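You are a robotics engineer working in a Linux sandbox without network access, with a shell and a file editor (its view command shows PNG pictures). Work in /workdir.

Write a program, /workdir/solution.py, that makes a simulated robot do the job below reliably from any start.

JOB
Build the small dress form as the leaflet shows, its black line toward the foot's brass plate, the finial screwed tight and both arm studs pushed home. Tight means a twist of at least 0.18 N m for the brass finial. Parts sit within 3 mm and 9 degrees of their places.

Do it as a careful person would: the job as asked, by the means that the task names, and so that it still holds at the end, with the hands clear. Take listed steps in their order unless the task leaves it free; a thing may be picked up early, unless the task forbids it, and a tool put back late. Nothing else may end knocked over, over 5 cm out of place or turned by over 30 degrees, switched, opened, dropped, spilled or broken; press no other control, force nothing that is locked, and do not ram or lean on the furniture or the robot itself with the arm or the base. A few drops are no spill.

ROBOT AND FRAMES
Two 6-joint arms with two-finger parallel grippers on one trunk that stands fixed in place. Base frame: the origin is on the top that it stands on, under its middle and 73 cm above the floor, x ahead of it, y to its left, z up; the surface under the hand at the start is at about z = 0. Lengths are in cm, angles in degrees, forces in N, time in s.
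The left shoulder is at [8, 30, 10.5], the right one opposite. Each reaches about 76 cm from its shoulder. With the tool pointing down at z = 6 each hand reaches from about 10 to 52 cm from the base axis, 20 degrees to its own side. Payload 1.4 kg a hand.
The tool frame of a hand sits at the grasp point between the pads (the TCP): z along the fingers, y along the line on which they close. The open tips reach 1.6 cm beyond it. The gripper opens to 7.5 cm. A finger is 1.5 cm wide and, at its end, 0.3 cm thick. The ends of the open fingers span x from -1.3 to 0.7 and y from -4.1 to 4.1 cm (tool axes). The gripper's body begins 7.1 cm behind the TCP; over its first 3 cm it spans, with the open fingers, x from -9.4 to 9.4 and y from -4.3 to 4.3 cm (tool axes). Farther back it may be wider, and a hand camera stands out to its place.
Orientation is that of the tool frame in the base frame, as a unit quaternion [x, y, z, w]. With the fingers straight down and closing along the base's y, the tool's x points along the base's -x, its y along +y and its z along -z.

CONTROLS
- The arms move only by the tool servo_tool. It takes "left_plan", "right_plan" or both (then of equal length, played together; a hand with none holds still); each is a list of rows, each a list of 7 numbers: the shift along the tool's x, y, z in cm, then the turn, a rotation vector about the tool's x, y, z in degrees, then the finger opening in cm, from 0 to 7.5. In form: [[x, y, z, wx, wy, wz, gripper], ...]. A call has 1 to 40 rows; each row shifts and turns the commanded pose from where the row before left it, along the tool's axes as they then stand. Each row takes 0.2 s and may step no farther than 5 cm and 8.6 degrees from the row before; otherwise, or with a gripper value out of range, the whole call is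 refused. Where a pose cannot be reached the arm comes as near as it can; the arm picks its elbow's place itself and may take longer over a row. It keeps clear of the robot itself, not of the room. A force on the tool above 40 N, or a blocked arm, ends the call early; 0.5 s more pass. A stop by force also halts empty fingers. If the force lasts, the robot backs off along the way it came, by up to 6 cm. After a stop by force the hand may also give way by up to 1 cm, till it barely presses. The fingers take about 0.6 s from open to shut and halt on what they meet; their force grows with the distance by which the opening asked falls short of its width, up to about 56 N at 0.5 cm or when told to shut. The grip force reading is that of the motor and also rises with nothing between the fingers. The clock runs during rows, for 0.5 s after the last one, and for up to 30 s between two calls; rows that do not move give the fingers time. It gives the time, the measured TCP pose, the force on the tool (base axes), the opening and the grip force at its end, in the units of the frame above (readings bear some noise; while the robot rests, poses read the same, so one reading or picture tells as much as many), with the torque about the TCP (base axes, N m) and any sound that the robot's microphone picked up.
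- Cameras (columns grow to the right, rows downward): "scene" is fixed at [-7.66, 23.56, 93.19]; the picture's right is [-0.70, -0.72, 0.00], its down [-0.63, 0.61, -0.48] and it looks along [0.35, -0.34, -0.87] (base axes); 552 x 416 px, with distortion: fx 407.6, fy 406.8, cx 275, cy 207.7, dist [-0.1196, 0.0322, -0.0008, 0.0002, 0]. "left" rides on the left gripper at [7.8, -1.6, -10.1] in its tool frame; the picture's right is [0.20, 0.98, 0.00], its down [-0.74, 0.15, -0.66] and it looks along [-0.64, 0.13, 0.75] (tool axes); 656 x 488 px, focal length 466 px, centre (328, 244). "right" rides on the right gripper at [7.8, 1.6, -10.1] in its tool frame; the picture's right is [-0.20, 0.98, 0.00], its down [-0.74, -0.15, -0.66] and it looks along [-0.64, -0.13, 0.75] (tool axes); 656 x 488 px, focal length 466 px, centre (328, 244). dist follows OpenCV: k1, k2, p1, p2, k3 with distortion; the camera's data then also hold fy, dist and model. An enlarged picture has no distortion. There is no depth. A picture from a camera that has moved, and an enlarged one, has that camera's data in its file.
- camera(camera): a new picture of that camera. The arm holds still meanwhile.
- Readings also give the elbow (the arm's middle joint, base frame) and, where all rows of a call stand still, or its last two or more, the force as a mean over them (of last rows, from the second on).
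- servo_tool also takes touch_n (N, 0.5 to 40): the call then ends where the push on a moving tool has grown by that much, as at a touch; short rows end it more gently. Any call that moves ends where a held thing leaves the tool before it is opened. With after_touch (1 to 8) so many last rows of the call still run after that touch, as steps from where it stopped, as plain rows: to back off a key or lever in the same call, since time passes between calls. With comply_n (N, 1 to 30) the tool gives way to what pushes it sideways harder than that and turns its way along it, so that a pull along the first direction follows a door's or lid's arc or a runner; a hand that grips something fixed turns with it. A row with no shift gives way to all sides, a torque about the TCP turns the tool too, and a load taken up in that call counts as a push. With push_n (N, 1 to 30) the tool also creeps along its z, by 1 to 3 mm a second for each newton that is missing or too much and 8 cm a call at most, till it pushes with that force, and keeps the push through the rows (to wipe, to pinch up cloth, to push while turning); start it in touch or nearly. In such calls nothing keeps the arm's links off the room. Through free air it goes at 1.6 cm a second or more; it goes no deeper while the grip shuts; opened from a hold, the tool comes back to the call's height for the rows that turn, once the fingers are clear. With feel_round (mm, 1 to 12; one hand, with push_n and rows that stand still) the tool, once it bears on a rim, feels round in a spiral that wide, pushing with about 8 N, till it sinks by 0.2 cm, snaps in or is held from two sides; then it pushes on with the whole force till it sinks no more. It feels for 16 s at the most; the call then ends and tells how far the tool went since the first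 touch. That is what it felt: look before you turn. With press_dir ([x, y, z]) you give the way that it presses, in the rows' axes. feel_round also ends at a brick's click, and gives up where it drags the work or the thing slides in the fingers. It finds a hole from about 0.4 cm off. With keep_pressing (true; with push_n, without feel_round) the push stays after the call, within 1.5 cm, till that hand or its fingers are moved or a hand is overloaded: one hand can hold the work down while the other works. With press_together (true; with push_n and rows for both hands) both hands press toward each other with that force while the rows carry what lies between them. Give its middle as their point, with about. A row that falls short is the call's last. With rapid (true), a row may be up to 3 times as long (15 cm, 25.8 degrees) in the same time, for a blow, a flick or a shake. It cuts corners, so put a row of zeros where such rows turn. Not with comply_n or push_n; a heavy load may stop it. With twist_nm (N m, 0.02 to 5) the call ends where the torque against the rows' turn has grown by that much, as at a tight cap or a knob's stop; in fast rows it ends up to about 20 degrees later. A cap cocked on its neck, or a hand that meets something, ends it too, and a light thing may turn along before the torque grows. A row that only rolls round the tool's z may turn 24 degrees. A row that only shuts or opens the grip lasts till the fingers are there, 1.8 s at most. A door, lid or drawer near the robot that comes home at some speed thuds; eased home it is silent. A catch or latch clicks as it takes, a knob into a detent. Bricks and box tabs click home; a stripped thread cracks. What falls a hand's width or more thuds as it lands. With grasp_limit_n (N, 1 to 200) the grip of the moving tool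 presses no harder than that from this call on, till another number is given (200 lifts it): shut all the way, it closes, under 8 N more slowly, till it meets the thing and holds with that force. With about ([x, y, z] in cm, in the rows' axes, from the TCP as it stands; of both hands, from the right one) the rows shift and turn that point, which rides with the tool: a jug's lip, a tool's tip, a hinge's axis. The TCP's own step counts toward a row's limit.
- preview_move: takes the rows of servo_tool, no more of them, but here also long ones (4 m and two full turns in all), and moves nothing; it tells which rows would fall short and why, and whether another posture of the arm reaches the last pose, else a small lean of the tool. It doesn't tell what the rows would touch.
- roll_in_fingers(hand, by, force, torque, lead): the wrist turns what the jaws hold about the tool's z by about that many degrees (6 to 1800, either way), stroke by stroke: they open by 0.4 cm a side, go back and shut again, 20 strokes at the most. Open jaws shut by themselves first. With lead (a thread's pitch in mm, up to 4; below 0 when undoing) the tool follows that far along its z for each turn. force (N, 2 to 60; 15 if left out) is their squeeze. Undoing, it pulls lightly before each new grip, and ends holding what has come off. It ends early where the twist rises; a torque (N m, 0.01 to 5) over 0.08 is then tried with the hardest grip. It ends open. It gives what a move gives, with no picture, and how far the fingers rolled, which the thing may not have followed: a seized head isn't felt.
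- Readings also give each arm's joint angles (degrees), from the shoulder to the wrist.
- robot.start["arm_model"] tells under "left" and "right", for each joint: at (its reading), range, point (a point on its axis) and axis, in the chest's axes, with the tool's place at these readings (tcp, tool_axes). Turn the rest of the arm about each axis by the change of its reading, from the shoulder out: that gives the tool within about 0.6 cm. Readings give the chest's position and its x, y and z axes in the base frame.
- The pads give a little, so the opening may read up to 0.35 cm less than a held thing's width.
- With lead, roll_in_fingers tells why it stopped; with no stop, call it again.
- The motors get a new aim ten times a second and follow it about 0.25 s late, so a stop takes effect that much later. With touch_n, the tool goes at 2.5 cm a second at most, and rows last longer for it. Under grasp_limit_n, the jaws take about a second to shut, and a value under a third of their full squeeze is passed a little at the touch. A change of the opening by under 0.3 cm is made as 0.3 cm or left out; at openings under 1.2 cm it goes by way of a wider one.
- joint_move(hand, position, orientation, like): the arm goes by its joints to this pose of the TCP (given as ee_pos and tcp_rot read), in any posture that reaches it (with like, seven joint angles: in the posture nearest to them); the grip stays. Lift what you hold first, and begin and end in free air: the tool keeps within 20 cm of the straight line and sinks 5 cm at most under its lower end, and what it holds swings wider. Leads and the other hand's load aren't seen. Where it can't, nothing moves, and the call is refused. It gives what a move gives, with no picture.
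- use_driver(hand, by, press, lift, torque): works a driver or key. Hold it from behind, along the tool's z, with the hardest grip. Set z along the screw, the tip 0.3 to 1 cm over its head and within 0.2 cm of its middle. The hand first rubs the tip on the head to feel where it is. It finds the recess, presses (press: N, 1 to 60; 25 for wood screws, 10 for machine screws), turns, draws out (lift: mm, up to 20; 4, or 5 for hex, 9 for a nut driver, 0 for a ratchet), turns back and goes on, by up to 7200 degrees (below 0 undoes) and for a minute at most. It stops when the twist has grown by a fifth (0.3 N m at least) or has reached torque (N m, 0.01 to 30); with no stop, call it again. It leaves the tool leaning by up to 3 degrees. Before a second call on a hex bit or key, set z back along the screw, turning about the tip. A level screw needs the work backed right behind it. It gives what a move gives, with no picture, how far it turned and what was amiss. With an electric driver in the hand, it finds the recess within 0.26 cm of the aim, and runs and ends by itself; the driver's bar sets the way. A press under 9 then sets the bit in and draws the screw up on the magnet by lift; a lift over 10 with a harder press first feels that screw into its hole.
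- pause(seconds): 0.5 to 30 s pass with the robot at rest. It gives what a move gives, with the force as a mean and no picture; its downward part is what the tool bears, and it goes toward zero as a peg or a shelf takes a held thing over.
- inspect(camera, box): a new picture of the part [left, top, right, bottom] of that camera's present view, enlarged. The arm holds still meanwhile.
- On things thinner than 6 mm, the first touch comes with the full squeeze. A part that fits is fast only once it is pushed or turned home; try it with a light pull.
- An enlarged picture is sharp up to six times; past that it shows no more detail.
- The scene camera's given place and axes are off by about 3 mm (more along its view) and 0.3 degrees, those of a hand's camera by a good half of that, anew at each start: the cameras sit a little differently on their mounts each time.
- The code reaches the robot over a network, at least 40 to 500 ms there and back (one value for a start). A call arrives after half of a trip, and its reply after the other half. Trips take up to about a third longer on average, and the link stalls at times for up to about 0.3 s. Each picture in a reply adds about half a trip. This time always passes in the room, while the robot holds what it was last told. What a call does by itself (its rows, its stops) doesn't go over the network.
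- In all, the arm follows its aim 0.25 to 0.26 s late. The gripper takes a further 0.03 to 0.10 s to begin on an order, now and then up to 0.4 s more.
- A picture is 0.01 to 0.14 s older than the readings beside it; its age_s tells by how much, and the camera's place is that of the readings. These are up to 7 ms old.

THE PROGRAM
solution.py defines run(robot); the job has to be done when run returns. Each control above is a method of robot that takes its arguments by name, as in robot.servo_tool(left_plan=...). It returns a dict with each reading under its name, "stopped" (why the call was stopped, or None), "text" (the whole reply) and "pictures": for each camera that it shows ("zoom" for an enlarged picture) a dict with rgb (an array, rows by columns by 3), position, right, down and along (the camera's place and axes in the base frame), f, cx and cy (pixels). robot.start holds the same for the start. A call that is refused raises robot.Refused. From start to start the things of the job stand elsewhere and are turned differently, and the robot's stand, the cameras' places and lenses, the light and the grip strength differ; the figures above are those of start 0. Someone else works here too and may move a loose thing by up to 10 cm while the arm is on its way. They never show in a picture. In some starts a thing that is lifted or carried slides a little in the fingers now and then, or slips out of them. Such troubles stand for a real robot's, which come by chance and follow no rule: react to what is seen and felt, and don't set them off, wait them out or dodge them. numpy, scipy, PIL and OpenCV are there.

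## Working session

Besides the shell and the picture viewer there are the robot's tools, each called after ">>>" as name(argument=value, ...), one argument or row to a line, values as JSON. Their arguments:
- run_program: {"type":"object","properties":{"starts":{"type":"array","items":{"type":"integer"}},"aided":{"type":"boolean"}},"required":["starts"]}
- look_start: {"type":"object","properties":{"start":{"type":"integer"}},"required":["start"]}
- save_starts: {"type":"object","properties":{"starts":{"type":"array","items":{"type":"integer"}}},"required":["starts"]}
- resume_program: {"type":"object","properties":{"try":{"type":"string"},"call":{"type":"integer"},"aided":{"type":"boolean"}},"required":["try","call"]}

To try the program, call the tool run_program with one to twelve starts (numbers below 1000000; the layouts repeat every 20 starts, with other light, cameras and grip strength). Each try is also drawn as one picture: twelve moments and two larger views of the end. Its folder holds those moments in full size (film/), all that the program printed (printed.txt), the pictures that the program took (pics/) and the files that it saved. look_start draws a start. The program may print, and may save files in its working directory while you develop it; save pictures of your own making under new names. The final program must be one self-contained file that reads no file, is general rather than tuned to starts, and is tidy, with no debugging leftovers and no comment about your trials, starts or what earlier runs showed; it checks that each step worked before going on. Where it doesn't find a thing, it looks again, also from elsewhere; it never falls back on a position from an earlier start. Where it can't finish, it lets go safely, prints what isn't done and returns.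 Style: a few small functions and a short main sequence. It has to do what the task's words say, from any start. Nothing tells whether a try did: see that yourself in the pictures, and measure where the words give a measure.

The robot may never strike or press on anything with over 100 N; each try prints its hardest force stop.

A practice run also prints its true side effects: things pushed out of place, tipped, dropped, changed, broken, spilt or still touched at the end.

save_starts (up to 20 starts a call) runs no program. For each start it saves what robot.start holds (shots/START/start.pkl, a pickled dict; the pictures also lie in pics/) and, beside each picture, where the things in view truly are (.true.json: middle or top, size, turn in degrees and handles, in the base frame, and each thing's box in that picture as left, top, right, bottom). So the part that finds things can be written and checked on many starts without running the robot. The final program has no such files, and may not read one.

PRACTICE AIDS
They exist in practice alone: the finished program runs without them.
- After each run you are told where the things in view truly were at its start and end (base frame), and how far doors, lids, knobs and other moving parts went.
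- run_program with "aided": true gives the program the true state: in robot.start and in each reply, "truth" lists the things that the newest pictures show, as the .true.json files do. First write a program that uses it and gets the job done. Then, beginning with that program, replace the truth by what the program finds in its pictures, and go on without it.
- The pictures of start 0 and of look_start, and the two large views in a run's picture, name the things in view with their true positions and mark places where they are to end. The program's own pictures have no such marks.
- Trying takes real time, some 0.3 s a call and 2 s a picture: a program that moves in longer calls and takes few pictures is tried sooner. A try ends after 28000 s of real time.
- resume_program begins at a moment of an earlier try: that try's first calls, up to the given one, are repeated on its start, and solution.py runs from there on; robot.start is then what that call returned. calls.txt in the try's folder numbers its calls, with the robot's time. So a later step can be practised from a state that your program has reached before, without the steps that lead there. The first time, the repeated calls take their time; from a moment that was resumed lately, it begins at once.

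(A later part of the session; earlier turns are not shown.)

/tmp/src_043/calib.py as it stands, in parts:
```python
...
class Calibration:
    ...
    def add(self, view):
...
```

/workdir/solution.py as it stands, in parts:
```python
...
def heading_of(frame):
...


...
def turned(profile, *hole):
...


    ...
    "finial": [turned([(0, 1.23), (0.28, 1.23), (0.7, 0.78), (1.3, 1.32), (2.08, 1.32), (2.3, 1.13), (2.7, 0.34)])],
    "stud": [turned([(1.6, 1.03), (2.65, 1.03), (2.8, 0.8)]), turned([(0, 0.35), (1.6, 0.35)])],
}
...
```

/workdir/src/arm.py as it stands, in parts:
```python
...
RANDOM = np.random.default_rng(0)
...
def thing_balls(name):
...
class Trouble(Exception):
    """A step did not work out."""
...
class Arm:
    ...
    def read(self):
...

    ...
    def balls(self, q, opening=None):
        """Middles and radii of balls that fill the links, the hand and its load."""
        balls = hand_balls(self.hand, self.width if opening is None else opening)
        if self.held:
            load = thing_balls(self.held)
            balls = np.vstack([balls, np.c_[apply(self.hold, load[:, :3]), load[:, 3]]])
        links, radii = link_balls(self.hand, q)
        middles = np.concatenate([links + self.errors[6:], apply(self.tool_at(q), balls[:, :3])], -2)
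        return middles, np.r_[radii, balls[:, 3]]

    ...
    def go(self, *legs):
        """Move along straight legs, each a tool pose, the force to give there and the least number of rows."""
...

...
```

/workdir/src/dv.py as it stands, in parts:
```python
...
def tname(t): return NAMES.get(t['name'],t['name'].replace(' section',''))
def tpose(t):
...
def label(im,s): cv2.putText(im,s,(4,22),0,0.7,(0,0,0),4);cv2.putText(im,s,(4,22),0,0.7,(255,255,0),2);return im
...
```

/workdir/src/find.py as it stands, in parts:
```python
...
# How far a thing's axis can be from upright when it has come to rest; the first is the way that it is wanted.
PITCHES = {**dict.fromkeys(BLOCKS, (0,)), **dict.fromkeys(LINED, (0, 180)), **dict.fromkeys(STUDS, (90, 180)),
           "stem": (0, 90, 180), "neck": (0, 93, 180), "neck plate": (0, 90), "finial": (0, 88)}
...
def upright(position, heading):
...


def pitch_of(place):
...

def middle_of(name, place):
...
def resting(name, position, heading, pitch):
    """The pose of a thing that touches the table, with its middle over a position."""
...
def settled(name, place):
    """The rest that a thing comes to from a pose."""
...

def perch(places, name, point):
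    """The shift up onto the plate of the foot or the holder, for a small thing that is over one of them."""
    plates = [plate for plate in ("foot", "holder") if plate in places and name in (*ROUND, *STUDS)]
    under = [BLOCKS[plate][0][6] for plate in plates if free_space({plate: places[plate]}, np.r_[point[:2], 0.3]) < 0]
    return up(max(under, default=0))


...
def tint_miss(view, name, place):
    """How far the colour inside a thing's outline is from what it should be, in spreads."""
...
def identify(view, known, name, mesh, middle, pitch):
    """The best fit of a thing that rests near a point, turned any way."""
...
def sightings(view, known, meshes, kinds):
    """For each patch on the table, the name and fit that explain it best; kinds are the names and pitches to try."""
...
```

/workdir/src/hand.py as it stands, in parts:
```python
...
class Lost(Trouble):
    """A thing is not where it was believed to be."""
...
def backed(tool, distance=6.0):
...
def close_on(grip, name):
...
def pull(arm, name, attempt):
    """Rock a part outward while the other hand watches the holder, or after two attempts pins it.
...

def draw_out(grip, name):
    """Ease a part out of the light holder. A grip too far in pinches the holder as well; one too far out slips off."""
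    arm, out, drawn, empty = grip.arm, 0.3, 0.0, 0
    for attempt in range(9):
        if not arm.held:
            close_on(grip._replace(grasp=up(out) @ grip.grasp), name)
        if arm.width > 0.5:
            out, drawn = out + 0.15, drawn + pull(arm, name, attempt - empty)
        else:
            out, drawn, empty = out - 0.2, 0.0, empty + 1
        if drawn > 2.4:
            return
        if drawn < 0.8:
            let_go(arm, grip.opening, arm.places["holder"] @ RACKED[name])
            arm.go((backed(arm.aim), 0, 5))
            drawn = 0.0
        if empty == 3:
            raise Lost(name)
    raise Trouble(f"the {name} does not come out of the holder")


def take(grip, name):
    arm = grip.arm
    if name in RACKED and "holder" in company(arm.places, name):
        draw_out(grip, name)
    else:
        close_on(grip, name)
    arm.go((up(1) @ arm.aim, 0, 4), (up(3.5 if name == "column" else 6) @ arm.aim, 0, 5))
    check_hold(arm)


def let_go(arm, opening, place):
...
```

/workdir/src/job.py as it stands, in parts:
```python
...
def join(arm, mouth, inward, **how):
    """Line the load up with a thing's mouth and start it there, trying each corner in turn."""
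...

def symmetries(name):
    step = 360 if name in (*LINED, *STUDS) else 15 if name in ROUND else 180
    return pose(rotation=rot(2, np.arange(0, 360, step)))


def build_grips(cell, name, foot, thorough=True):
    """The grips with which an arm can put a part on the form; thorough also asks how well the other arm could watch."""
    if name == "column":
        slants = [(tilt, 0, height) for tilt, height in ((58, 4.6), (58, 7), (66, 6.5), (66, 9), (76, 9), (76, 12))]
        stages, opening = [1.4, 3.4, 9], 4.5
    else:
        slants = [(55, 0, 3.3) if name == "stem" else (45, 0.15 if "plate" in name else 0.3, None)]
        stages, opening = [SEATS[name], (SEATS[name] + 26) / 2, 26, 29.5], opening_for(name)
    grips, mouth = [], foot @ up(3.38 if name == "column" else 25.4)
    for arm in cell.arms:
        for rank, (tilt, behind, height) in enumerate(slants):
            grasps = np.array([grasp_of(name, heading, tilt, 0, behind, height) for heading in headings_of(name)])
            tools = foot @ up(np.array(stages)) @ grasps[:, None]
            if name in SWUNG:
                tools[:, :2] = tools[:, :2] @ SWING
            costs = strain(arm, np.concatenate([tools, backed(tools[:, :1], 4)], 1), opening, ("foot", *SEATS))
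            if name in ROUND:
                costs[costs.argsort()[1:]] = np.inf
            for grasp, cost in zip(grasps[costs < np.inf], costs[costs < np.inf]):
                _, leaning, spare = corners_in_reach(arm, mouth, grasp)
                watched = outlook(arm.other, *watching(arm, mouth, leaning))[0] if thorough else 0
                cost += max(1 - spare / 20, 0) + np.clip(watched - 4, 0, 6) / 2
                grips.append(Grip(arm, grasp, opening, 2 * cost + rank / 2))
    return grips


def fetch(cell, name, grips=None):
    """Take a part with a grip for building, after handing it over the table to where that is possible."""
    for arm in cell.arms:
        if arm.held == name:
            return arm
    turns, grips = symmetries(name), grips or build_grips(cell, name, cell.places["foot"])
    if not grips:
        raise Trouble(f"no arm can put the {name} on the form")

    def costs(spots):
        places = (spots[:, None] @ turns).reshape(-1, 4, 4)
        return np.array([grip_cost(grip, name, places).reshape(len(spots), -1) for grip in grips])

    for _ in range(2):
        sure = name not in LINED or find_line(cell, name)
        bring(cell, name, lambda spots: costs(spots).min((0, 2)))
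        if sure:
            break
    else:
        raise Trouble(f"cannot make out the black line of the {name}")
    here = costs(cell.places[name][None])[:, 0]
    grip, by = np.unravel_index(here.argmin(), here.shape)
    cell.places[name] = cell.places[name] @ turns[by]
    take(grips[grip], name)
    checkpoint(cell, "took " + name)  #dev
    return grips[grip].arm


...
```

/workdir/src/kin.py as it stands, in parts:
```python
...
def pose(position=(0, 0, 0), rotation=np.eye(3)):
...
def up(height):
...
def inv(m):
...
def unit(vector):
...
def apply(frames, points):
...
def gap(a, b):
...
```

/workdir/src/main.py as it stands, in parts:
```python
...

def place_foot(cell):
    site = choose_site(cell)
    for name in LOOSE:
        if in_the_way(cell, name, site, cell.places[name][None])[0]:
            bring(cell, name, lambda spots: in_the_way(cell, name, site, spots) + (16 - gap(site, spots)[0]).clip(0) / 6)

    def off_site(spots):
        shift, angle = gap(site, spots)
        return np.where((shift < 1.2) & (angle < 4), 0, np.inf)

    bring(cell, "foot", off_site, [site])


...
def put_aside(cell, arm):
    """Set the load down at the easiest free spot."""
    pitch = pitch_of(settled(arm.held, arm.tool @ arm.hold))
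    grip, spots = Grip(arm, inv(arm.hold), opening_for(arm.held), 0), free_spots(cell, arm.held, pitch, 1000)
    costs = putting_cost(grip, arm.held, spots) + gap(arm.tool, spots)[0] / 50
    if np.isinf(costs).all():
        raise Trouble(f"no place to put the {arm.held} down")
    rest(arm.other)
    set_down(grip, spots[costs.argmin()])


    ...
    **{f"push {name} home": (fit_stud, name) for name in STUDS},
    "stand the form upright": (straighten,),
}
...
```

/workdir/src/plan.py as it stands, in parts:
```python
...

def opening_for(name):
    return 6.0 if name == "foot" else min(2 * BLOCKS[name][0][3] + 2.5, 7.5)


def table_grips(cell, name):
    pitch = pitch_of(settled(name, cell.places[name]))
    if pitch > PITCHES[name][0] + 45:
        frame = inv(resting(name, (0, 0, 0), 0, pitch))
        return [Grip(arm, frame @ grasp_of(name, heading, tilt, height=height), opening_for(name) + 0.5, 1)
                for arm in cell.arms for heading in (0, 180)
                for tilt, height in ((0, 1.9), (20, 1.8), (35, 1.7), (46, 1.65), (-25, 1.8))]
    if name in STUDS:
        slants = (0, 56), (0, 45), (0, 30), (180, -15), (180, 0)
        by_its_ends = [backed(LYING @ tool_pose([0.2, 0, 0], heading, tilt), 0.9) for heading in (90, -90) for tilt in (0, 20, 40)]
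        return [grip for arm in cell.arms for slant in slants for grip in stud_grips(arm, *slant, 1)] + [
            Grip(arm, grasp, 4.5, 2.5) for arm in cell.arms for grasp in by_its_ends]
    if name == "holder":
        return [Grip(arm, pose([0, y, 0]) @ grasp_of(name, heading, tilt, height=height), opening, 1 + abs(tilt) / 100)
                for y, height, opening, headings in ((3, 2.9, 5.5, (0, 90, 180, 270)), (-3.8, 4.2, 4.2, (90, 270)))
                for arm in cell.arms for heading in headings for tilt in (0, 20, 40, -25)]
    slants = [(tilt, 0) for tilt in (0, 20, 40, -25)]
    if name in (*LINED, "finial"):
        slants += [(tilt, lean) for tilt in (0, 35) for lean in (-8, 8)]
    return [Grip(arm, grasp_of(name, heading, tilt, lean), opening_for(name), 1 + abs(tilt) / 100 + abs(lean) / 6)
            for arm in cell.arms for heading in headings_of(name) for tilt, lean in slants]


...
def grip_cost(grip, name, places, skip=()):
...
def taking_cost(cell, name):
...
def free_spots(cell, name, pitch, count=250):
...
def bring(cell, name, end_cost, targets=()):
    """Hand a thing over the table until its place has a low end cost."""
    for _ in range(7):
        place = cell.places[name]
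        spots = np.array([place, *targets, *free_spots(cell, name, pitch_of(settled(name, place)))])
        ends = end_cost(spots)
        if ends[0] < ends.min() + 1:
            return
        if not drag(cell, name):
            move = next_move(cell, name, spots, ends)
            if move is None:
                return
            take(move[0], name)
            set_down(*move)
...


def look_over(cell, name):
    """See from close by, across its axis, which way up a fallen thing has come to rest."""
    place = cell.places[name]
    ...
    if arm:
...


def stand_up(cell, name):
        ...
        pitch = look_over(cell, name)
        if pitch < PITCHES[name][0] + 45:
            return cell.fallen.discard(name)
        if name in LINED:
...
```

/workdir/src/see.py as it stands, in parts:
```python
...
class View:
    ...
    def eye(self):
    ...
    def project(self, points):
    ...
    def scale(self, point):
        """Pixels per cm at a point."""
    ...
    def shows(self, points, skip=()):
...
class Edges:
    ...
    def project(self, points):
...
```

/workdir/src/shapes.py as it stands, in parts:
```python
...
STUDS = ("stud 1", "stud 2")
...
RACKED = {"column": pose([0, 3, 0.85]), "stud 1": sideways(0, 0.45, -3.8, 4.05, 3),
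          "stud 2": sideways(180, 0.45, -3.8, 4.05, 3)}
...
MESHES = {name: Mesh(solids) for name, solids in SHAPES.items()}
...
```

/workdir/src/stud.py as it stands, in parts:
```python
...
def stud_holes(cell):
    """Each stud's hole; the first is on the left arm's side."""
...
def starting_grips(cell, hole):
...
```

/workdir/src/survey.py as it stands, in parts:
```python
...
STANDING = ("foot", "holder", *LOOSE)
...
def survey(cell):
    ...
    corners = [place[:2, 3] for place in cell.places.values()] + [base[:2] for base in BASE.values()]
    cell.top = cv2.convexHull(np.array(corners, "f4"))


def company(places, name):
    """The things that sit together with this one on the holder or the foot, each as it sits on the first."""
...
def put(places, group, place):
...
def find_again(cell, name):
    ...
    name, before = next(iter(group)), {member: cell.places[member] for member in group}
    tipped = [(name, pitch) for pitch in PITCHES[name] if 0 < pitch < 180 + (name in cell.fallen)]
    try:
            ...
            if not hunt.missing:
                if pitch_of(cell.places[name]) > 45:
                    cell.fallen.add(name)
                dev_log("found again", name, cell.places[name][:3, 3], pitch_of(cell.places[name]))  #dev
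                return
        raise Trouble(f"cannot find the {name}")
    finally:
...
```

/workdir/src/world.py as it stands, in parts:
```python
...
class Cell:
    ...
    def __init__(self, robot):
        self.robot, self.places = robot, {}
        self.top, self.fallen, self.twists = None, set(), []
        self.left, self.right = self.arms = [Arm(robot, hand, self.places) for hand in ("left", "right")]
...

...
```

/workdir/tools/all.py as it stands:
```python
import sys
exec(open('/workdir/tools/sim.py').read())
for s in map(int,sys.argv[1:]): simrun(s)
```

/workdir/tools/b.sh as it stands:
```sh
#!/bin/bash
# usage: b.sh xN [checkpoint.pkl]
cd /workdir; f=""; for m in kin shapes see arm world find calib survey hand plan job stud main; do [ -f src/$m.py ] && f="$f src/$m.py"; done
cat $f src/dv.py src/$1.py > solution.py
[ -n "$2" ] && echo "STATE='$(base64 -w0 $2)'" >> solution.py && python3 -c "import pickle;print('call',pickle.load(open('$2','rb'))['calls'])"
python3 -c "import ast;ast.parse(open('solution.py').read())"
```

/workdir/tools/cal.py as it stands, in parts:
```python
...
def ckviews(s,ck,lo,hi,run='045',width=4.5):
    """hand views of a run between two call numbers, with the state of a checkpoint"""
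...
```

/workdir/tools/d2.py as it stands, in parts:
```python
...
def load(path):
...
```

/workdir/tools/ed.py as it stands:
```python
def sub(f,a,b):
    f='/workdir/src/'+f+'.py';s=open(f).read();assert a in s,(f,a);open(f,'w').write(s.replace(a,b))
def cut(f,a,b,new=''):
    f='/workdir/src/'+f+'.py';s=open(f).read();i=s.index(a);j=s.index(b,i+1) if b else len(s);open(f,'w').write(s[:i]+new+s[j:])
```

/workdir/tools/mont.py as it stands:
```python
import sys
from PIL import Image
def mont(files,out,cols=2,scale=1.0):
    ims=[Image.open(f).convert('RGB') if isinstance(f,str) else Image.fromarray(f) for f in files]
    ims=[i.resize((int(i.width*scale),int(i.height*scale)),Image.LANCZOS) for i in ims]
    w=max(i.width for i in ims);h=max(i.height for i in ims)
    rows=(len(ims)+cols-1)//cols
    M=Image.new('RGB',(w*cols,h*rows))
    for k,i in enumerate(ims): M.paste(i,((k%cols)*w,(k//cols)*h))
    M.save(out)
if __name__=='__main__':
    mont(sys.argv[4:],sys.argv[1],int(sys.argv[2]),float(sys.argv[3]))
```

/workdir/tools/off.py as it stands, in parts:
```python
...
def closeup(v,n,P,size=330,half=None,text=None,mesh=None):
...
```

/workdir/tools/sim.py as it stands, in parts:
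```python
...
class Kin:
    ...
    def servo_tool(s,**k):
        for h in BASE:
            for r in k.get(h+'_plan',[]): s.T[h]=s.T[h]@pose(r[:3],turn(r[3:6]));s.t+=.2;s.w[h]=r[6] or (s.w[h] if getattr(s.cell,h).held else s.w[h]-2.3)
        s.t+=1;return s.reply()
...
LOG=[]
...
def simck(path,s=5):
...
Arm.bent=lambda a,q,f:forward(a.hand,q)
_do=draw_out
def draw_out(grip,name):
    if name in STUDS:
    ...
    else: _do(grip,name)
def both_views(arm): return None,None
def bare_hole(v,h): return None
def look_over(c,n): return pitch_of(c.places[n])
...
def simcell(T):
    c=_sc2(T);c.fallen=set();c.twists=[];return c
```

```bash
cd /workdir && ls runs/046_start43/pics | sed -n '1,4p'; cat > /tmp/t1.py <<'E'
exec(open('/workdir/tools/cal.py').read())
def tr_all(d,tag):
    o={}
    for cam in('scene','left','right'):
        for t in pickle.load(open(f'{d}/{tag}{cam}.pkl','rb'))['r'].get('truth',[]): o[t['name'],tuple(t['centre'])]=t
    return list(o.values())
run,s,ck,lo,hi,tag=sys.argv[1:];lo,hi=int(lo),int(hi)
T=tr_all(f'runs/{run}_start{s}',tag);S=np.array([t['centre'] for t in T if 'stud' in t['name'] and t['centre'][2]<3]);H=[tpose(t) for t in T if tname(t)=='holder'][0];print(S,H[:3,3])
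ims=[]
for n,c,a,v in ckviews(int(s),ck,lo,hi,run,7.5):
    c.places['holder']=H
    for k in STUDS: c.places.pop(k,None)
    vis=v.shows(S)
    if not vis.any(): continue
    t=time.time();F=sightings(v,c.places,MESHES,[*((k,0) for k in STANDING),('stud 1',90),('stud 1',180)])
    print(n,vis,[int(np.degrees(np.arcsin(unit(v.eye-p)[2]))) for p in S[vis]],[(k,round(float(f.score),2),middle_of(k,f.pose).round(1).tolist()) for k,f in F if (k in STUDS and f.score>.4) or cdist([middle_of(k,f.pose)],S).min()<2.5],round(time.time()-t))
    for p in S[vis]:
        u=v.project(p);z=220/(9*v.scale(p));ims.append(label(cv2.warpAffine(v.rgb,np.c_[-z*np.eye(2),110+z*u],(220,220),flags=cv2.INTER_CUBIC),str(n)))
ims=ims[:12];ims+=[0*ims[0]]*(-len(ims)%6)
Image.fromarray(np.vstack([np.hstack(ims[k:k+6]) for k in range(0,len(ims),6)])).save(f'/tmp/s{s}.png')
E
(timeout 500 python3 -u /tmp/t1.py 046 43 col 1025 1300 t3 > /tmp/o1.txt 2>&1 &) ; timeout 500 python3 -u /tmp/t1.py 045 45 14 1704 2100 t3 2>&1 | cut -c1-200; sleep 20; cut -c1-220 /tmp/o1.txt
```

```text
000_left.json
000_left.png
000_right.json
000_right.png
Traceback (most recent call last):
  File "/tmp/t1.py", line 8, in <module>
    T=tr_all(f'runs/{run}_start{s}',tag);S=np.array([t['centre'] for t in T if 'stud' in t['name'] and t['centre'][2]<3]);H=[tpose(t) for t in T if tname(t)=='holder'][0];print(S,H[:3,3])
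                                                                                                                            ~~~~~~~~~~~~~~~~~~~~~~~~~~~~~~~~~~~~~~~~~~~^^^
IndexError: list index out of range
[[ 41.7   4.8   0.9]
 [ 40.2 -13.8   0.9]] [49.1 -2.1  0. ]
1029 [ True False] [20] [] 0
```

```bash
cd /workdir; cut -c1-220 /tmp/o1.txt; ls runs/046_start43/pics | awk -F_ '$1>1025 && $1<1160' | grep png | tr '\n' ' ' | cut -c1-900; python3 tools/mont.py /tmp/m.png 2 1.2 runs/046_start43/t3scene.png runs/045_start45/t3scene.png
```

```text
[[ 41.7   4.8   0.9]
 [ 40.2 -13.8   0.9]] [49.1 -2.1  0. ]
1029 [ True False] [20] [] 0
1040 [ True False] [26] [('stud 1', 0.42, [41.7, 5.2, 1.3])] 28
1065 [ True False] [25] [('stud 1', 0.4, [41.7, 5.3, 1.2])] 28
1080 [ True False] [19] [('stud 1', 0.53, [41.3, 6.0, 0.9]), ('stud 1', 0.53, [41.3, 6.0, 0.9])] 10
1103 [ True  True] [41, 31] [('stud 1', 0.38, [41.5, 5.3, 1.1]), ('stud 1', 0.38, [41.5, 5.3, 1.1])] 6
1106 [ True False] [40] [('stud 1', 0.36, [41.9, 5.2, 1.0]), ('stud 1', 0.36, [41.9, 5.2, 1.0])] 3
1141 [ True False] [37] [('stud 1', 0.36, [41.4, 5.2, 1.0]), ('stud 1', 0.36, [41.4, 5.2, 1.0])] 2
1151 [ True False] [28] [('stud 1', 0.41, [41.8, 5.2, 1.0])] 11
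1168 [False  True] [40] [('stud 1', 0.43, [39.8, -13.0, 0.8]), ('stud 1', 0.43, [39.8, -13.0, 0.8])] 2
1192 [False  True] [38] [('stud 1', 0.31, [40.4, -13.6, 1.0]), ('stud 1', 0.31, [40.4, -13.6, 1.0])] 2
1210 [ True  True] [29, 36] [('stud 1', 0.43, [41.4, 4.8, 1.1]), ('stud 1', 0.38, [39.8, -13.0, 1.0]), ('stud 1', 0.42, [41.4, 4.8, 1.1]), ('stud 1', 0.39, [39.8, -13.0, 1.0])] 4
1213 [False  True] [32] [('stem', 0.0, [40.1, -13.5, 1.9])] 0
1216 [False  True] [32] [('stem', 0.0, [40.1, -13.4, 1.8])] 0
1222 [ True  True] [22, 44] [('stud 1', 0.47, [41.5, 5.5, 1.1]), ('stud 1', 0.38, [40.1, -13.0, 1.1]), ('stud 1', 0.47, [41.5, 5.5, 1.2])] 16
1224 [ True  True] [22, 44] [('stud 1', 0.48, [41.5, 5.4, 1.2]), ('stud 1', 0.4, [40.1, -13.0, 1.1]), ('stud 1', 0.48, [41.5, 5.4, 1.2])] 16
1228 [ True  True] [22, 44] [('stud 1', 0.49, [41.6, 5.3, 1.3]), ('stud 1', 0.41, [40.1, -13.0, 1.1]), ('stud 1', 0.5, [41.6, 5.2, 1.3])] 22
1245 [ True  True] [42, 29] [('stud 1', 0.41, [41.8, 4.9, 0.9]), ('stud 1', 0.42, [41.8, 4.9, 0.9])] 8
1248 [ True  True] [29, 25] [('stud 1', 0.4, [42.3, 4.4, 1.0])] 7
1291 [ True False] [30] [('stud 1', 0.39, [41.8, 5.0, 0.9]), ('stud 1', 0.39, [41.8, 5.0, 0.9])] 27
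1029_right.png 1040_right.png 1065_right.png 1078_scene.png 1079_left.png 1080_right.png 1091_scene.png 1092_zoom.png 1093_zoom.png 1094_zoom.png 1095_zoom.png 1096_zoom.png 1103_left.png 1106_left.png 1113_scene.png 1114_zoom.png 1115_zoom.png 1116_zoom.png 1117_zoom.png 1118_zoom.png 1119_zoom.png 1120_zoom.png 1121_zoom.png 1122_zoom.png 1123_zoom.png 1124_zoom.png 1125_zoom.png 1126_zoom.png 1127_zoom.png 1128_zoom.png 1129_zoom.png 1130_zoom.png 1131_zoom.png 1132_zoom.png 1133_zoom.png 1138_left.png 1141_left.png 1148_right.png 1151_right.png 1156_left.png 
```

View /tmp/m.png

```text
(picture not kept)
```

View /tmp/s43.png

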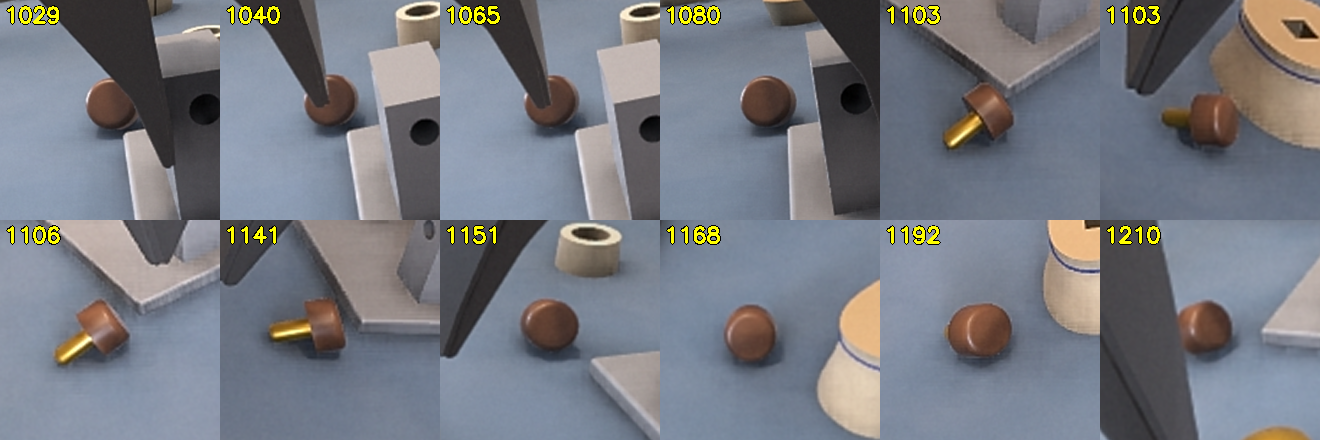

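```bash
cd /workdir && timeout 100 python3 - <<'E'
import pickle,glob
seen=set()
for f in sorted(glob.glob('runs/04[356]_start*/t*.pkl')):
    for t in pickle.load(open(f,'rb'))['r'].get('truth',[]):
        if 'stud' in t['name'] and t['centre'][2]<3:
            k=(f.split('/')[1],t['name'],tuple(t['centre']),t['tilt'],tuple(t['size']))
            if k not in seen: seen.add(k);print(k)
E
grep -h "look over\|locate.*stud" runs/045_start4[0236]/log.txt | cut -c1-150
```

```text
('045_start42', 'arm stud', (21.5, -0.9, 1.1), 90, (2.1, 2.1, 2.8))
('045_start45', 'arm stud', (29.6, -11.3, 1.1), 90, (2.1, 2.1, 2.8))
('045_start46', 'arm stud', (56.3, 40.7, 1.1), 90, (2.1, 2.1, 2.8))
('045_start50', 'arm stud', (4.0, -4.7, 1.1), 90, (2.1, 2.1, 2.8))
('045_start50', 'arm stud', (4.0, -4.8, 1.1), 90, (2.1, 2.1, 2.8))
('046_start41', 'arm stud', (30.9, -24.3, 1.9), 92, (2.1, 2.1, 2.8))
('046_start43', 'arm stud', (41.7, 4.8, 0.9), 66, (2.1, 2.1, 2.8))
('046_start43', 'arm stud', (40.2, -13.8, 0.9), 65, (2.1, 2.1, 2.8))
('046_start51', 'arm stud', (37.5, 20.5, 1.1), 90, (2.1, 2.1, 2.8))
look over 25 hem plate [0.7] {'hem plate': ([25.3, -31.9, 0.4], -27.0, 0)}
locate 238 stud 1 0.65 1.00 [0.5  0.16 0.01] [ 0.22  0.13 -4.24]
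locate 239 stud 1 0.68 1.00 [-0.09  0.39 -0.03] [-0.3  -0.16  1.05]
locate 258 stud 2 0.64 1.00 [-0.69  0.56  0.26] [-0.13  0.05  0.58]
locate 259 stud 2 0.68 1.00 [-0.23 -0.71 -0.16] [ 0.11 -0.05 -1.63]
locate 199 stud 2 0.69 1.00 [-0.21  0.2   0.24] [-0.22  0.07  0.45]
locate 200 stud 2 0.42 1.00 [ 0.38 -0.34  0.12] [ 0.12 -0.03 10.55]
look over 201 stud 2 [0.59 0.  ] {}
locate 202 stud 2 0.78 1.00 [-0.23 -0.03 -0.09] [-0.    0.   -0.16]
locate 189 stud 2 0.14 1.00 [ 4.76 -0.63  0.39] [-0.   -0.01  6.35]
look over 190 stud 2 [0.62 0.  ] {}
locate 191 stud 2 0.78 1.00 [ 0.26 -0.03 -0.3 ] [0.12 0.1  0.41]
```

```bash
cd /workdir && cat > /tmp/e3.py <<'E'
exec(open('tools/ed.py').read())
sub('find','dict.fromkeys(STUDS, (90, 180))','dict.fromkeys(STUDS, (66, 90, 180))')
sub('find','''def perch(''','''def toppled(name, place):
    return pitch_of(settled(name, place)) > PITCHES[name][0] + 45


def pitch_for(name, place):
    """The pitch at which to set down a thing that is taken in this pose."""
    return pitch_of(settled(name, place)) if toppled(name, place) else PITCHES[name][0]


def perch(''')
sub('plan','''    pitch = pitch_of(settled(name, cell.places[name]))
    if pitch > PITCHES[name][0] + 45:
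        frame = inv(resting(name, (0, 0, 0), 0, pitch))''','''    if toppled(name, cell.places[name]):
        frame = inv(resting(name, (0, 0, 0), 0, pitch_for(name, cell.places[name])))''')
sub('plan','free_spots(cell, name, pitch_of(settled(name, place)))','free_spots(cell, name, pitch_for(name, place))')
sub('plan','''        if pitch < PITCHES[name][0] + 45:
            return cell''','''        if not toppled(name, cell.places[name]):
            return cell''')
sub('main','pitch = pitch_of(settled(arm.held, arm.tool @ arm.hold))','pitch = pitch_for(arm.held, arm.tool @ arm.hold)')
sub('survey','180 + (name in cell.fallen)]','180 + (name in (*cell.fallen, *STUDS))]')
sub('survey','''                if pitch_of(cell.places[name]) > 45:
                    cell.fallen.add(name)
''','''                if pitch_of(cell.places[name]) > 45:
                    cell.fallen.add(name)
                if name == "holder" and name not in cell.fallen:
                    cell.holder_place = cell.places[name]
''')
sub('survey','''    cell.top = cv2.convexHull(np.array(corners, "f4"))''','''    cell.top, cell.holder_place = cv2.convexHull(np.array(corners, "f4")), cell.places["holder"]''')
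sub('world','self.top, self.fallen, self.twists = None, set(), []','self.top, self.holder_place, self.fallen, self.twists = None, None, set(), []')
cut('hand','def draw_out(','def take(grip, name):','''def draw_out(grip, name):
    """Ease a part out of the light holder. A grip too far in pinches the holder as well; one too far out slips off."""
    arm, racked = grip.arm, company(grip.arm.places, name)[name]
    out, drawn, empty = 0.3, 0.0, 0
    for attempt in range(9):
        if not arm.held:
            close_on(grip._replace(grasp=up(out) @ grip.grasp), name)
        if arm.width > 0.5:
            out, drawn = out + 0.15, drawn + pull(arm, name, attempt - empty)
        else:
            out, drawn, empty = out - 0.2, 0.0, empty + 1
        if empty == 3:
            raise Lost(name)
        if drawn > 2.4:
            return
        if drawn < 0.8:
            let_go(arm, grip.opening, arm.places["holder"] @ racked)
            arm.go((backed(arm.aim), 0, 5))
            drawn = 0.0
    raise Trouble(f"the {name} does not come out of the holder")


''')
sub('arm','''        if self.held:
            load = thing_balls(self.held)
            balls = np.vstack([balls, np.c_[apply(self.hold, load[:, :3]), load[:, 3]]])
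''','''        for name, at in self.load.items() if self.held else ():
            load = thing_balls(name)
            balls = np.vstack([balls, np.c_[apply(self.hold @ at, load[:, :3]), load[:, 3]]])
''')
sub('plan','''def look_over(cell, name):''','''def present(cell, name, grips):
    """Move the holder if a part in it cannot be taken where it stands."""
    def costs(spots, skip):
        places = [spots @ RACKED[name] @ by for by in symmetries(name)]
        return np.min([grip_cost(grip, name, at, skip) for grip in grips for at in places], 0)

    def end_cost(spots):
        if costs(spots[:1], (name,))[0] < np.inf:
            return np.zeros(len(spots))
        return np.r_[np.inf, costs(spots[1:], ("holder", *RACKED)) + gap(spots[0], spots[1:])[0] / 20]

    bring(cell, "holder", end_cost)


def look_over(cell, name):''')
s=open('src/job.py').read();a=s.index('def symmetries(name):');b=s.index('def build_grips(')
sub('plan','def opening_for(name):',s[a:b]+'def opening_for(name):');open('src/job.py','w').write(s[:a]+s[b:])
sub('job','''    for _ in range(2):
        sure = name''','''    if "holder" in company(cell.places, name):
        present(cell, name, table_grips(cell, name) if name in STUDS else grips)
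    for _ in range(2):
        sure = name''')
sub('main','''    def off_site(spots):
        shift, angle = gap(site, spots)
        return np.where((shift < 1.2) & (angle < 4), 0, np.inf)

    bring(cell, "foot", off_site, [site])
''','''    bring(cell, "foot", partial(astray, site, 1.2, 4), [site])


def return_holder(cell):
    targets = cell.holder_place @ upright(RANDOM.uniform(-1.2, 1.2, (30, 3)), RANDOM.uniform(-7, 7, 30))
    bring(cell, "holder", partial(astray, cell.holder_place, 3.2, 18), targets)
''')
sub('main','''.clip(0) / 6)

    bring(cell, "foot"''','''.clip(0) / 6)
    bring(cell, "foot"''')
sub('main','''def place_foot(cell):''','''def astray(place, most_shift, most_angle, spots):
    shift, angle = gap(place, spots)
    return np.where((shift < most_shift) & (angle < most_angle), 0, np.inf)


def place_foot(cell):''')
sub('main','''    "stand the form upright"''','''    "leave the holder at its place": (return_holder,),
    "stand the form upright"''')
s=open('tools/sim.py').read();a=s.index('_do=draw_out');b=s.index('def both_views')
s=s[:a]+s[b:];s=s.replace("c.twists=[];return c","c.twists=[];c.holder_place=T.get('holder');return c").replace('def bare_hole(v,h)','def bare_hole(v,h,l=0)');open('tools/sim.py','w').write(s)
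E
python3 /tmp/e3.py; tools/b.sh x0
(timeout 560 python3 -u /tmp/t1.py 046 43 col 1100 1230 t3 > /tmp/o1.txt 2>&1 &) ; cat > /tmp/t2.py <<'E'
exec(open('/workdir/tools/sim.py').read())
c=simck('runs/045_start43/ck_14.pkl',3);c.holder_place=c.places['holder']
put(c.places,company(c.places,'holder'),pose([2,2,0])@c.places['holder'])
print([taking_cost(c,n) for n in STUDS],taking_cost(c,'holder'))
for n in STUDS:
    t=time.time();a=fetch(c,n,starting_grips(c,stud_holes(c)[n]));a.held=None;c.places[n]=stud_holes(c)[n];print(n,a.hand,time.time()-t)
return_holder(c);print(gap(c.places['holder'],c.holder_place))
print('\n'.join(l[:110] for l in LOG if not l.startswith(('   settle','at '))))
E
timeout 560 python3 -u /tmp/t2.py; cut -c1-220 /tmp/o1.txt
```

```text
[np.float64(1.3605087712286257), np.float64(1.3504399471826374)] 1.2747045484790194
[[ 41.7   4.8   0.9]
 [ 40.2 -13.8   0.9]] [49.1 -2.1  0. ]Traceback (most recent call last):
  File "/tmp/t2.py", line 6, in <module>
    t=time.time();a=fetch(c,n,starting_grips(c,stud_holes(c)[n]));a.held=None;c.places[n]=stud_holes(c)[n];print(n,a.hand,time.time()-t)
                    ~~~~~^^^^^^^^^^^^^^^^^^^^^^^^^^^^^^^^^^^^^^^^
  File "src/job.py", line 137, in fetch
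    take(grips[grip], name)
    ~~~~^^^^^^^^^^^^^^^^^^^
  File "src/hand.py", line 183, in take
    draw_out(grip, name)
    ~~~~~~~~^^^^^^^^^^^^
  File "src/hand.py", line 170, in draw_out
    raise Lost(name)
Lost: the stud 1 is not where it was
```

```bash
cd /workdir && sed -i 's/(s.w\[h\] if getattr(s.cell,h).held else s.w\[h\]-2.3)/(s.w[h] if getattr(s.cell,h).held or k.get("grasp_limit_n")==6 else s.w[h]-2.3)/' tools/sim.py && sed -i 's/pose(\[2,2,0\])/pose([3.5,3.5,0])/' /tmp/t2.py && timeout 560 python3 -u /tmp/t2.py; cut -c1-220 /tmp/o1.txt
```

```text
[np.float64(1.3600224640433396), np.float64(1.3520769677062598)] 1.2789174642231924
stud 1 right 2.102764368057251
stud 2 left 1.9831023216247559
(np.float64(1.2947678660571298), np.float64(6.271071218231569))
shut stud 1 2.20
vantage left holder 4.76 [-19.23  14.73 126.95 -12.23  44.69 -83.72]
drawn stud 1 left 1.25 moved 0.00
drawn stud 1 left 2.50 moved 0.00
drawn stud 1 left 3.75 moved 0.00
shut stud 2 2.20
vantage right holder 3.57 [ 37.47 -26.5  150.13  -1.09  -1.1   78.61]
drawn stud 2 right 1.25 moved 0.00
drawn stud 2 right 2.50 moved 0.00
drawn stud 2 right 3.75 moved 0.00
move holder right 1.20 1.27 inf [43.18 -6.36]
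shut holder 1.90
[[ 41.7   4.8   0.9]
 [ 40.2 -13.8   0.9]] [49.1 -2.1  0. ]
1103 [ True  True] [41, 31] [('stud 1', 0.38, [41.5, 5.3, 1.1]), ('stud 1', 0.38, [41.5, 5.3, 1.1])] 7
1106 [ True False] [40] [('stud 1', 0.36, [41.9, 5.2, 1.0]), ('stud 1', 0.36, [41.9, 5.2, 1.0])] 3
1141 [ True False] [37] [('stud 1', 0.36, [41.4, 5.2, 1.0]), ('stud 1', 0.36, [41.4, 5.2, 1.0])] 3
1151 [ True False] [28] [('stud 1', 0.41, [41.8, 5.2, 1.0])] 15
1168 [False  True] [40] [('stud 1', 0.43, [39.8, -13.0, 0.8]), ('stud 1', 0.43, [39.8, -13.0, 0.8])] 3
1192 [False  True] [38] [('stud 1', 0.31, [40.4, -13.6, 1.0]), ('stud 1', 0.31, [40.4, -13.6, 1.0])] 4
1210 [ True  True] [29, 36] [('stud 1', 0.43, [41.4, 4.8, 1.1]), ('stud 1', 0.38, [39.8, -13.0, 1.0]), ('stud 1', 0.42, [41.4, 4.8, 1.1]), ('stud 1', 0.39, [39.8, -13.0, 1.0])] 8
1213 [False  True] [32] [('stem', 0.0, [40.1, -13.5, 1.9])] 1
1216 [False  True] [32] [('stem', 0.0, [40.1, -13.4, 1.8])] 1
1222 [ True  True] [22, 44] [('stud 1', 0.47, [41.5, 5.5, 1.1]), ('stud 1', 0.38, [40.1, -13.0, 1.1]), ('stud 1', 0.47, [41.5, 5.5, 1.2])] 32
```

```bash
cd /workdir && pkill -f t1.py; sed -i "s/('stud 1',90),/('stud 1',66),('stud 1',90),/" /tmp/t1.py; (timeout 400 python3 -u /tmp/t1.py 046 43 col 1100 1215 t3 > /tmp/o1.txt 2>&1 &) ; sed -i 's/pose(\[3.5,3.5,0\])@c.places\[.holder.\]/pose([4,4,0])@c.places["holder"]@pose(rotation=rot(2,-40))/' /tmp/t2.py && timeout 500 python3 -u /tmp/t2.py; sleep 30; cut -c1-220 /tmp/o1.txt
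```

```text
[np.float64(1.3400660500313024), np.float64(1.5984963932571603)] 1.3578292581229416
stud 1 right 1.8596394062042236
stud 2 left 5.78495979309082
(np.float64(0.8963379238308496), np.float64(6.57595538925998))
shut stud 1 2.20
vantage left holder 3.00 [-11.77   0.07 115.21  34.05  45.28 -29.74]
drawn stud 1 left 1.25 moved 0.00
drawn stud 1 left 2.50 moved 0.00
drawn stud 1 left 3.75 moved 0.00
move stud 2 left 1.15 1.66 1.66 [38.27 15.7 ]
shut stud 2 2.20
vantage right holder 4.63 [  5.8   46.72  73.96  64.24 -67.31  94.7 ]
drawn stud 2 right 1.25 moved 0.00
drawn stud 2 right 2.50 moved 0.00
drawn stud 2 right 3.75 moved 0.00
move holder right 1.40 1.45 inf [43.38 -5.44]
shut holder 3.20
[[ 41.7   4.8   0.9]
 [ 40.2 -13.8   0.9]] [49.1 -2.1  0. ]
1103 [ True  True] [41, 31] [('stud 1', 0.51, [41.7, 4.9, 1.0]), ('stud 1', 0.52, [41.6, 4.9, 1.1])] 14
1106 [ True False] [40] [('stud 1', 0.54, [42.0, 5.0, 1.0]), ('stud 1', 0.54, [42.0, 5.0, 1.0])] 5
1141 [ True False] [37] [('stud 1', 0.52, [41.8, 5.0, 1.1]), ('stud 1', 0.52, [41.8, 5.0, 1.1])] 5
```

```bash
cd /workdir && cut -c1-220 /tmp/o1.txt | tail -6; cat tools/fitshape.py | cut -c1-200; cat > /tmp/t3.py <<'E'
exec(open('/workdir/tools/cal.py').read())
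ims=[]
for n,c,a,v in ckviews(43,'col',1100,1215,'046',7.5):
    c.places.pop('holder')
    for k in STUDS: c.places.pop(k,None)
    for p in {1103:[(41.7,4.8),(40.2,-13.8)],1106:[(41.7,4.8)],1141:[(41.7,4.8)],1168:[(40.2,-13.8)],1192:[(40.2,-13.8)]}.get(n,[]):
        f=identify(v,c.places,'stud 1',MESHES['stud 1'],np.r_[p,1],66)
        ims.append(closeup(v,'stud 1',f.pose,text='%.2f t%.1f'%(f.score,tint_miss(v,'stud 1',f.pose))))
Image.fromarray(np.vstack([np.hstack(ims[:3]),np.hstack(ims[3:6])])).save('/tmp/m.png')
E
timeout 300 python3 -u /tmp/t3.py
```

```text
1103 [ True  True] [41, 31] [('stud 1', 0.51, [41.7, 4.9, 1.0]), ('stud 1', 0.52, [41.6, 4.9, 1.1])] 14
1106 [ True False] [40] [('stud 1', 0.54, [42.0, 5.0, 1.0]), ('stud 1', 0.54, [42.0, 5.0, 1.0])] 5
1141 [ True False] [37] [('stud 1', 0.52, [41.8, 5.0, 1.1]), ('stud 1', 0.52, [41.8, 5.0, 1.1])] 5
1151 [ True False] [28] [('stud 1', 0.65, [41.5, 4.4, 1.4]), ('stud 1', 0.4, [40.7, 41.7, 1.2])] 29
1168 [False  True] [40] [('stud 1', 0.58, [39.8, -13.0, 0.9]), ('stud 1', 0.55, [39.7, -13.1, 1.1])] 7
1192 [False  True] [38] [('stud 1', 0.67, [40.2, -13.5, 1.1]), ('stud 1', 0.45, [40.1, -13.4, 1.3])] 6
exec(open('/workdir/tools/off.py').read())
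def outline_idx(m,eye,count):
    start,end=m.edges[:,0],m.edges[:,1]
    facing=(m.edges[:,2:]@(eye-start)[...,None])[...,0]>0
    idx=np.nonzero(np.where(m.sharp,facing.any(1),facing[:,0]!=facing[:,1]))[0]
    s,al=start[idx],(end-start)[idx];L=np.linalg.norm(np.cross(al,s-eye),axis=1)/((s+al/2-eye)**2).sum(1);T=np.r_[0,np.cumsum(L)]
    at=np.interp((np.arange(count)+.5)/count*T[-1],T,np.arange(len(T)));i,f=idx[at.astype(int)],(at%1)[:,None]
    ok=~m.hides(eye,start[i]*(1-f)+end[i]*f);return i[ok],f[ok]
def pts(m,i,f): return m.edges[i,0]*(1-f)+m.edges[i,1]*f
def data(n):
    D=[];poses=pickle.load(open('/tmp/poses.pkl','rb'));m=Mesh(SHAPES[n])
    for k,P in poses.items():
        if os.path.basename(k).rsplit('_',1)[0].replace('_',' ')==n:
            d=load(k);D.append([View(d['cam']),P,d['P'],np.array([1,1,1,4,4,4.]),k])
    for f in glob.glob('runs/004_start*/*.pkl'):
        d=pickle.load(open(f,'rb'))
        if 't' in d and tname(d['t'])==n and 'coltop' not in f:
            v=View(load(f[:-4])['cam']);P=tpose(d['t']);sp=np.array([.6,.6,.3,.3,.3,.6]);F=fit([v],m,[P],2,sp)
            if F.score>.3: D.append([v,F.pose,P,sp,f[:-4]])
    for s in (21,22,24,25,26,28,30,31,32,35):
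        v=load_view(f'runs/018_start{s}/m0');offcell(v)
        if n in v.truth:
            P=v.truth[n];sp=np.array([.6,.6,.3,.3,.3,.6]);F=fit([v],m,[P],2,sp)
            if F.score>.3 and F.seen>.9: D.append([v,F.pose,P,sp,s])
    return D
def optimise(n,make,p,sig=.15,D=None,widths=(.15,.12,.1,.08,.06,.05,.04,.04,.03,.03,.03)):
    D=D or data(n);p=np.array(p,float);p0=p.copy();K=len(p)
    for w in widths:
        m=Mesh(make(p));ms=[Mesh(make(p+.002*e)) for e in np.eye(K)];N=K+6*len(D);A=np.zeros((N,N));b=np.zeros(N);sc=[]
        A[:K,:K]=np.eye(K)/np.square(sig);b[:K]=(p0-p)/np.square(sig)
        for j,(v,P,P0,sp,k) in enumerate(D):
            i,f=outline_idx(m,apply(inv(P),v.eye)[0],700);X=apply(P,pts(m,i,f));ok=v.shows(X);i,f,X=i[ok],f[ok],X[ok]
            E=Edges(v,X,1,15 if w>.09 else 45);nr=E.normals(X,(m.edges[i,1]-m.edges[i,0])@P[:3,:3].T);u=E.project(X)
            off,cl=E.nearest(u,nr,max(w,.7/E.scale));sc.append(cl.mean())
            J=[apply(P,pts(q,i,f)) for q in ms]+[apply(nudge(P,P[:3,3],.002*e),pts(m,i,f)) for e in np.eye(6)]
            J=((E.project(np.array(J))-u)*nr).sum(-1).T/.002/E.scale;W=J.T*cl**2*150/len(cl)/w**2;ix=np.r_[:K,K+6*j:K+6*j+6]
            A[np.ix_(ix,ix)]+=W@J;b[ix]+=W@off;ix=ix[K:];A[ix,ix]+=1/sp**2;b[ix]+=np.r_[P0[:3,3]-P[:3,3],rotvec(P0@inv(P))]/sp**2
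        x=np.linalg.solve(A,b);p+=x[:K]
        for j,d in enumerate(D): d[1]=nudge(d[1],d[1][:3,3],x[K+6*j:K+6*j+6])
    print(n,p.round(2).tolist(),'\n   sc',np.round(sc,2));return p,D
def crop(v,m,P,size=(400,300)):
    X=apply(P,m.edges[:,0]);u=v.project(X);c=(u.min(0)+u.max(0))/2;h=max((u.max(0)-u.min(0))/size)*1.1
    w=View(dict(rgb=cv2.warpAffine(v.rgb,np.array([[1/h,0,size[0]/2-c[0]/h],[0,1/h,size[1]/2-c[1]/h]]),size,flags=cv2.INTER_CUBIC),right=v.camera[:3,0],down=v.camera[:3,1],along=v.camera[:3,2],positio
    w.centre=(v.centre-c)/h+np.array(size)/2;return draw(w,[(m,P,(255,0,255))])
```

View /tmp/m.png

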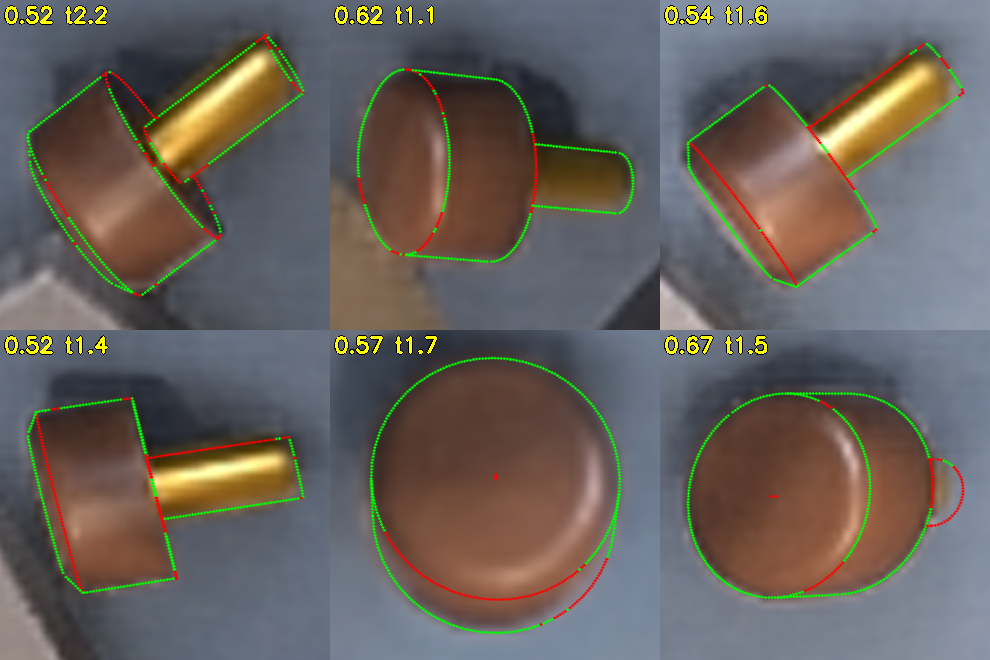

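```bash
cd /workdir && python3 - <<'E'
exec(open('tools/ed.py').read())
sub('shapes','''[turned([(1.6, 1.03), (2.65, 1.03), (2.8, 0.8)]), turned([(0, 0.35), (1.6, 0.35)])],''','''[turned([(1.6, 1.04), (2.4, 1.03), (2.62, 0.98), (2.75, 0.85), (2.8, 0.65)]),
             turned([(0, 0.26), (0.15, 0.35), (1.6, 0.35)])],''')
E
timeout 300 python3 -u - <<'E'
exec(open('/workdir/tools/cal.py').read())
for n,c,a,v in ckviews(43,'col',1100,1215,'046',7.5):
    c.places.pop('holder')
    for k in STUDS: c.places.pop(k,None)
    for p in {1103:[(41.7,4.8),(40.2,-13.8)],1106:[(41.7,4.8)],1141:[(41.7,4.8)],1168:[(40.2,-13.8)],1192:[(40.2,-13.8)]}.get(n,[]):
        print(n,[(round(float(f.score),2),int(heading_of(f.pose[:,2:]))) for f in [identify(v,c.places,'stud 1',MESHES['stud 1'],np.r_[p,1],k) for k in (66,90,180)]])
E
tools/b.sh x0; timeout 250 python3 -u /tmp/t2.py | tail -3; python3 -m pyflakes solution.py 2>/dev/null | head
```

```text
1103 [(0.54, -96), (0.4, 96), (0.0, 4)]
1103 [(0.71, -167), (0.54, -124), (0.0, -168)]
1106 [(0.65, -93), (0.33, 103), (0.0, 97)]
1141 [(0.63, -95), (0.37, -60), (0.0, -101)]
1168 [(0.82, -170), (0.6, -173), (0.34, -25)]
1192 [(0.74, -168), (0.41, 154), (0.0, 49)]
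drawn stud 2 right 3.75 moved 0.00
move holder right 1.40 1.45 inf [43.38 -5.44]
shut holder 3.20
```

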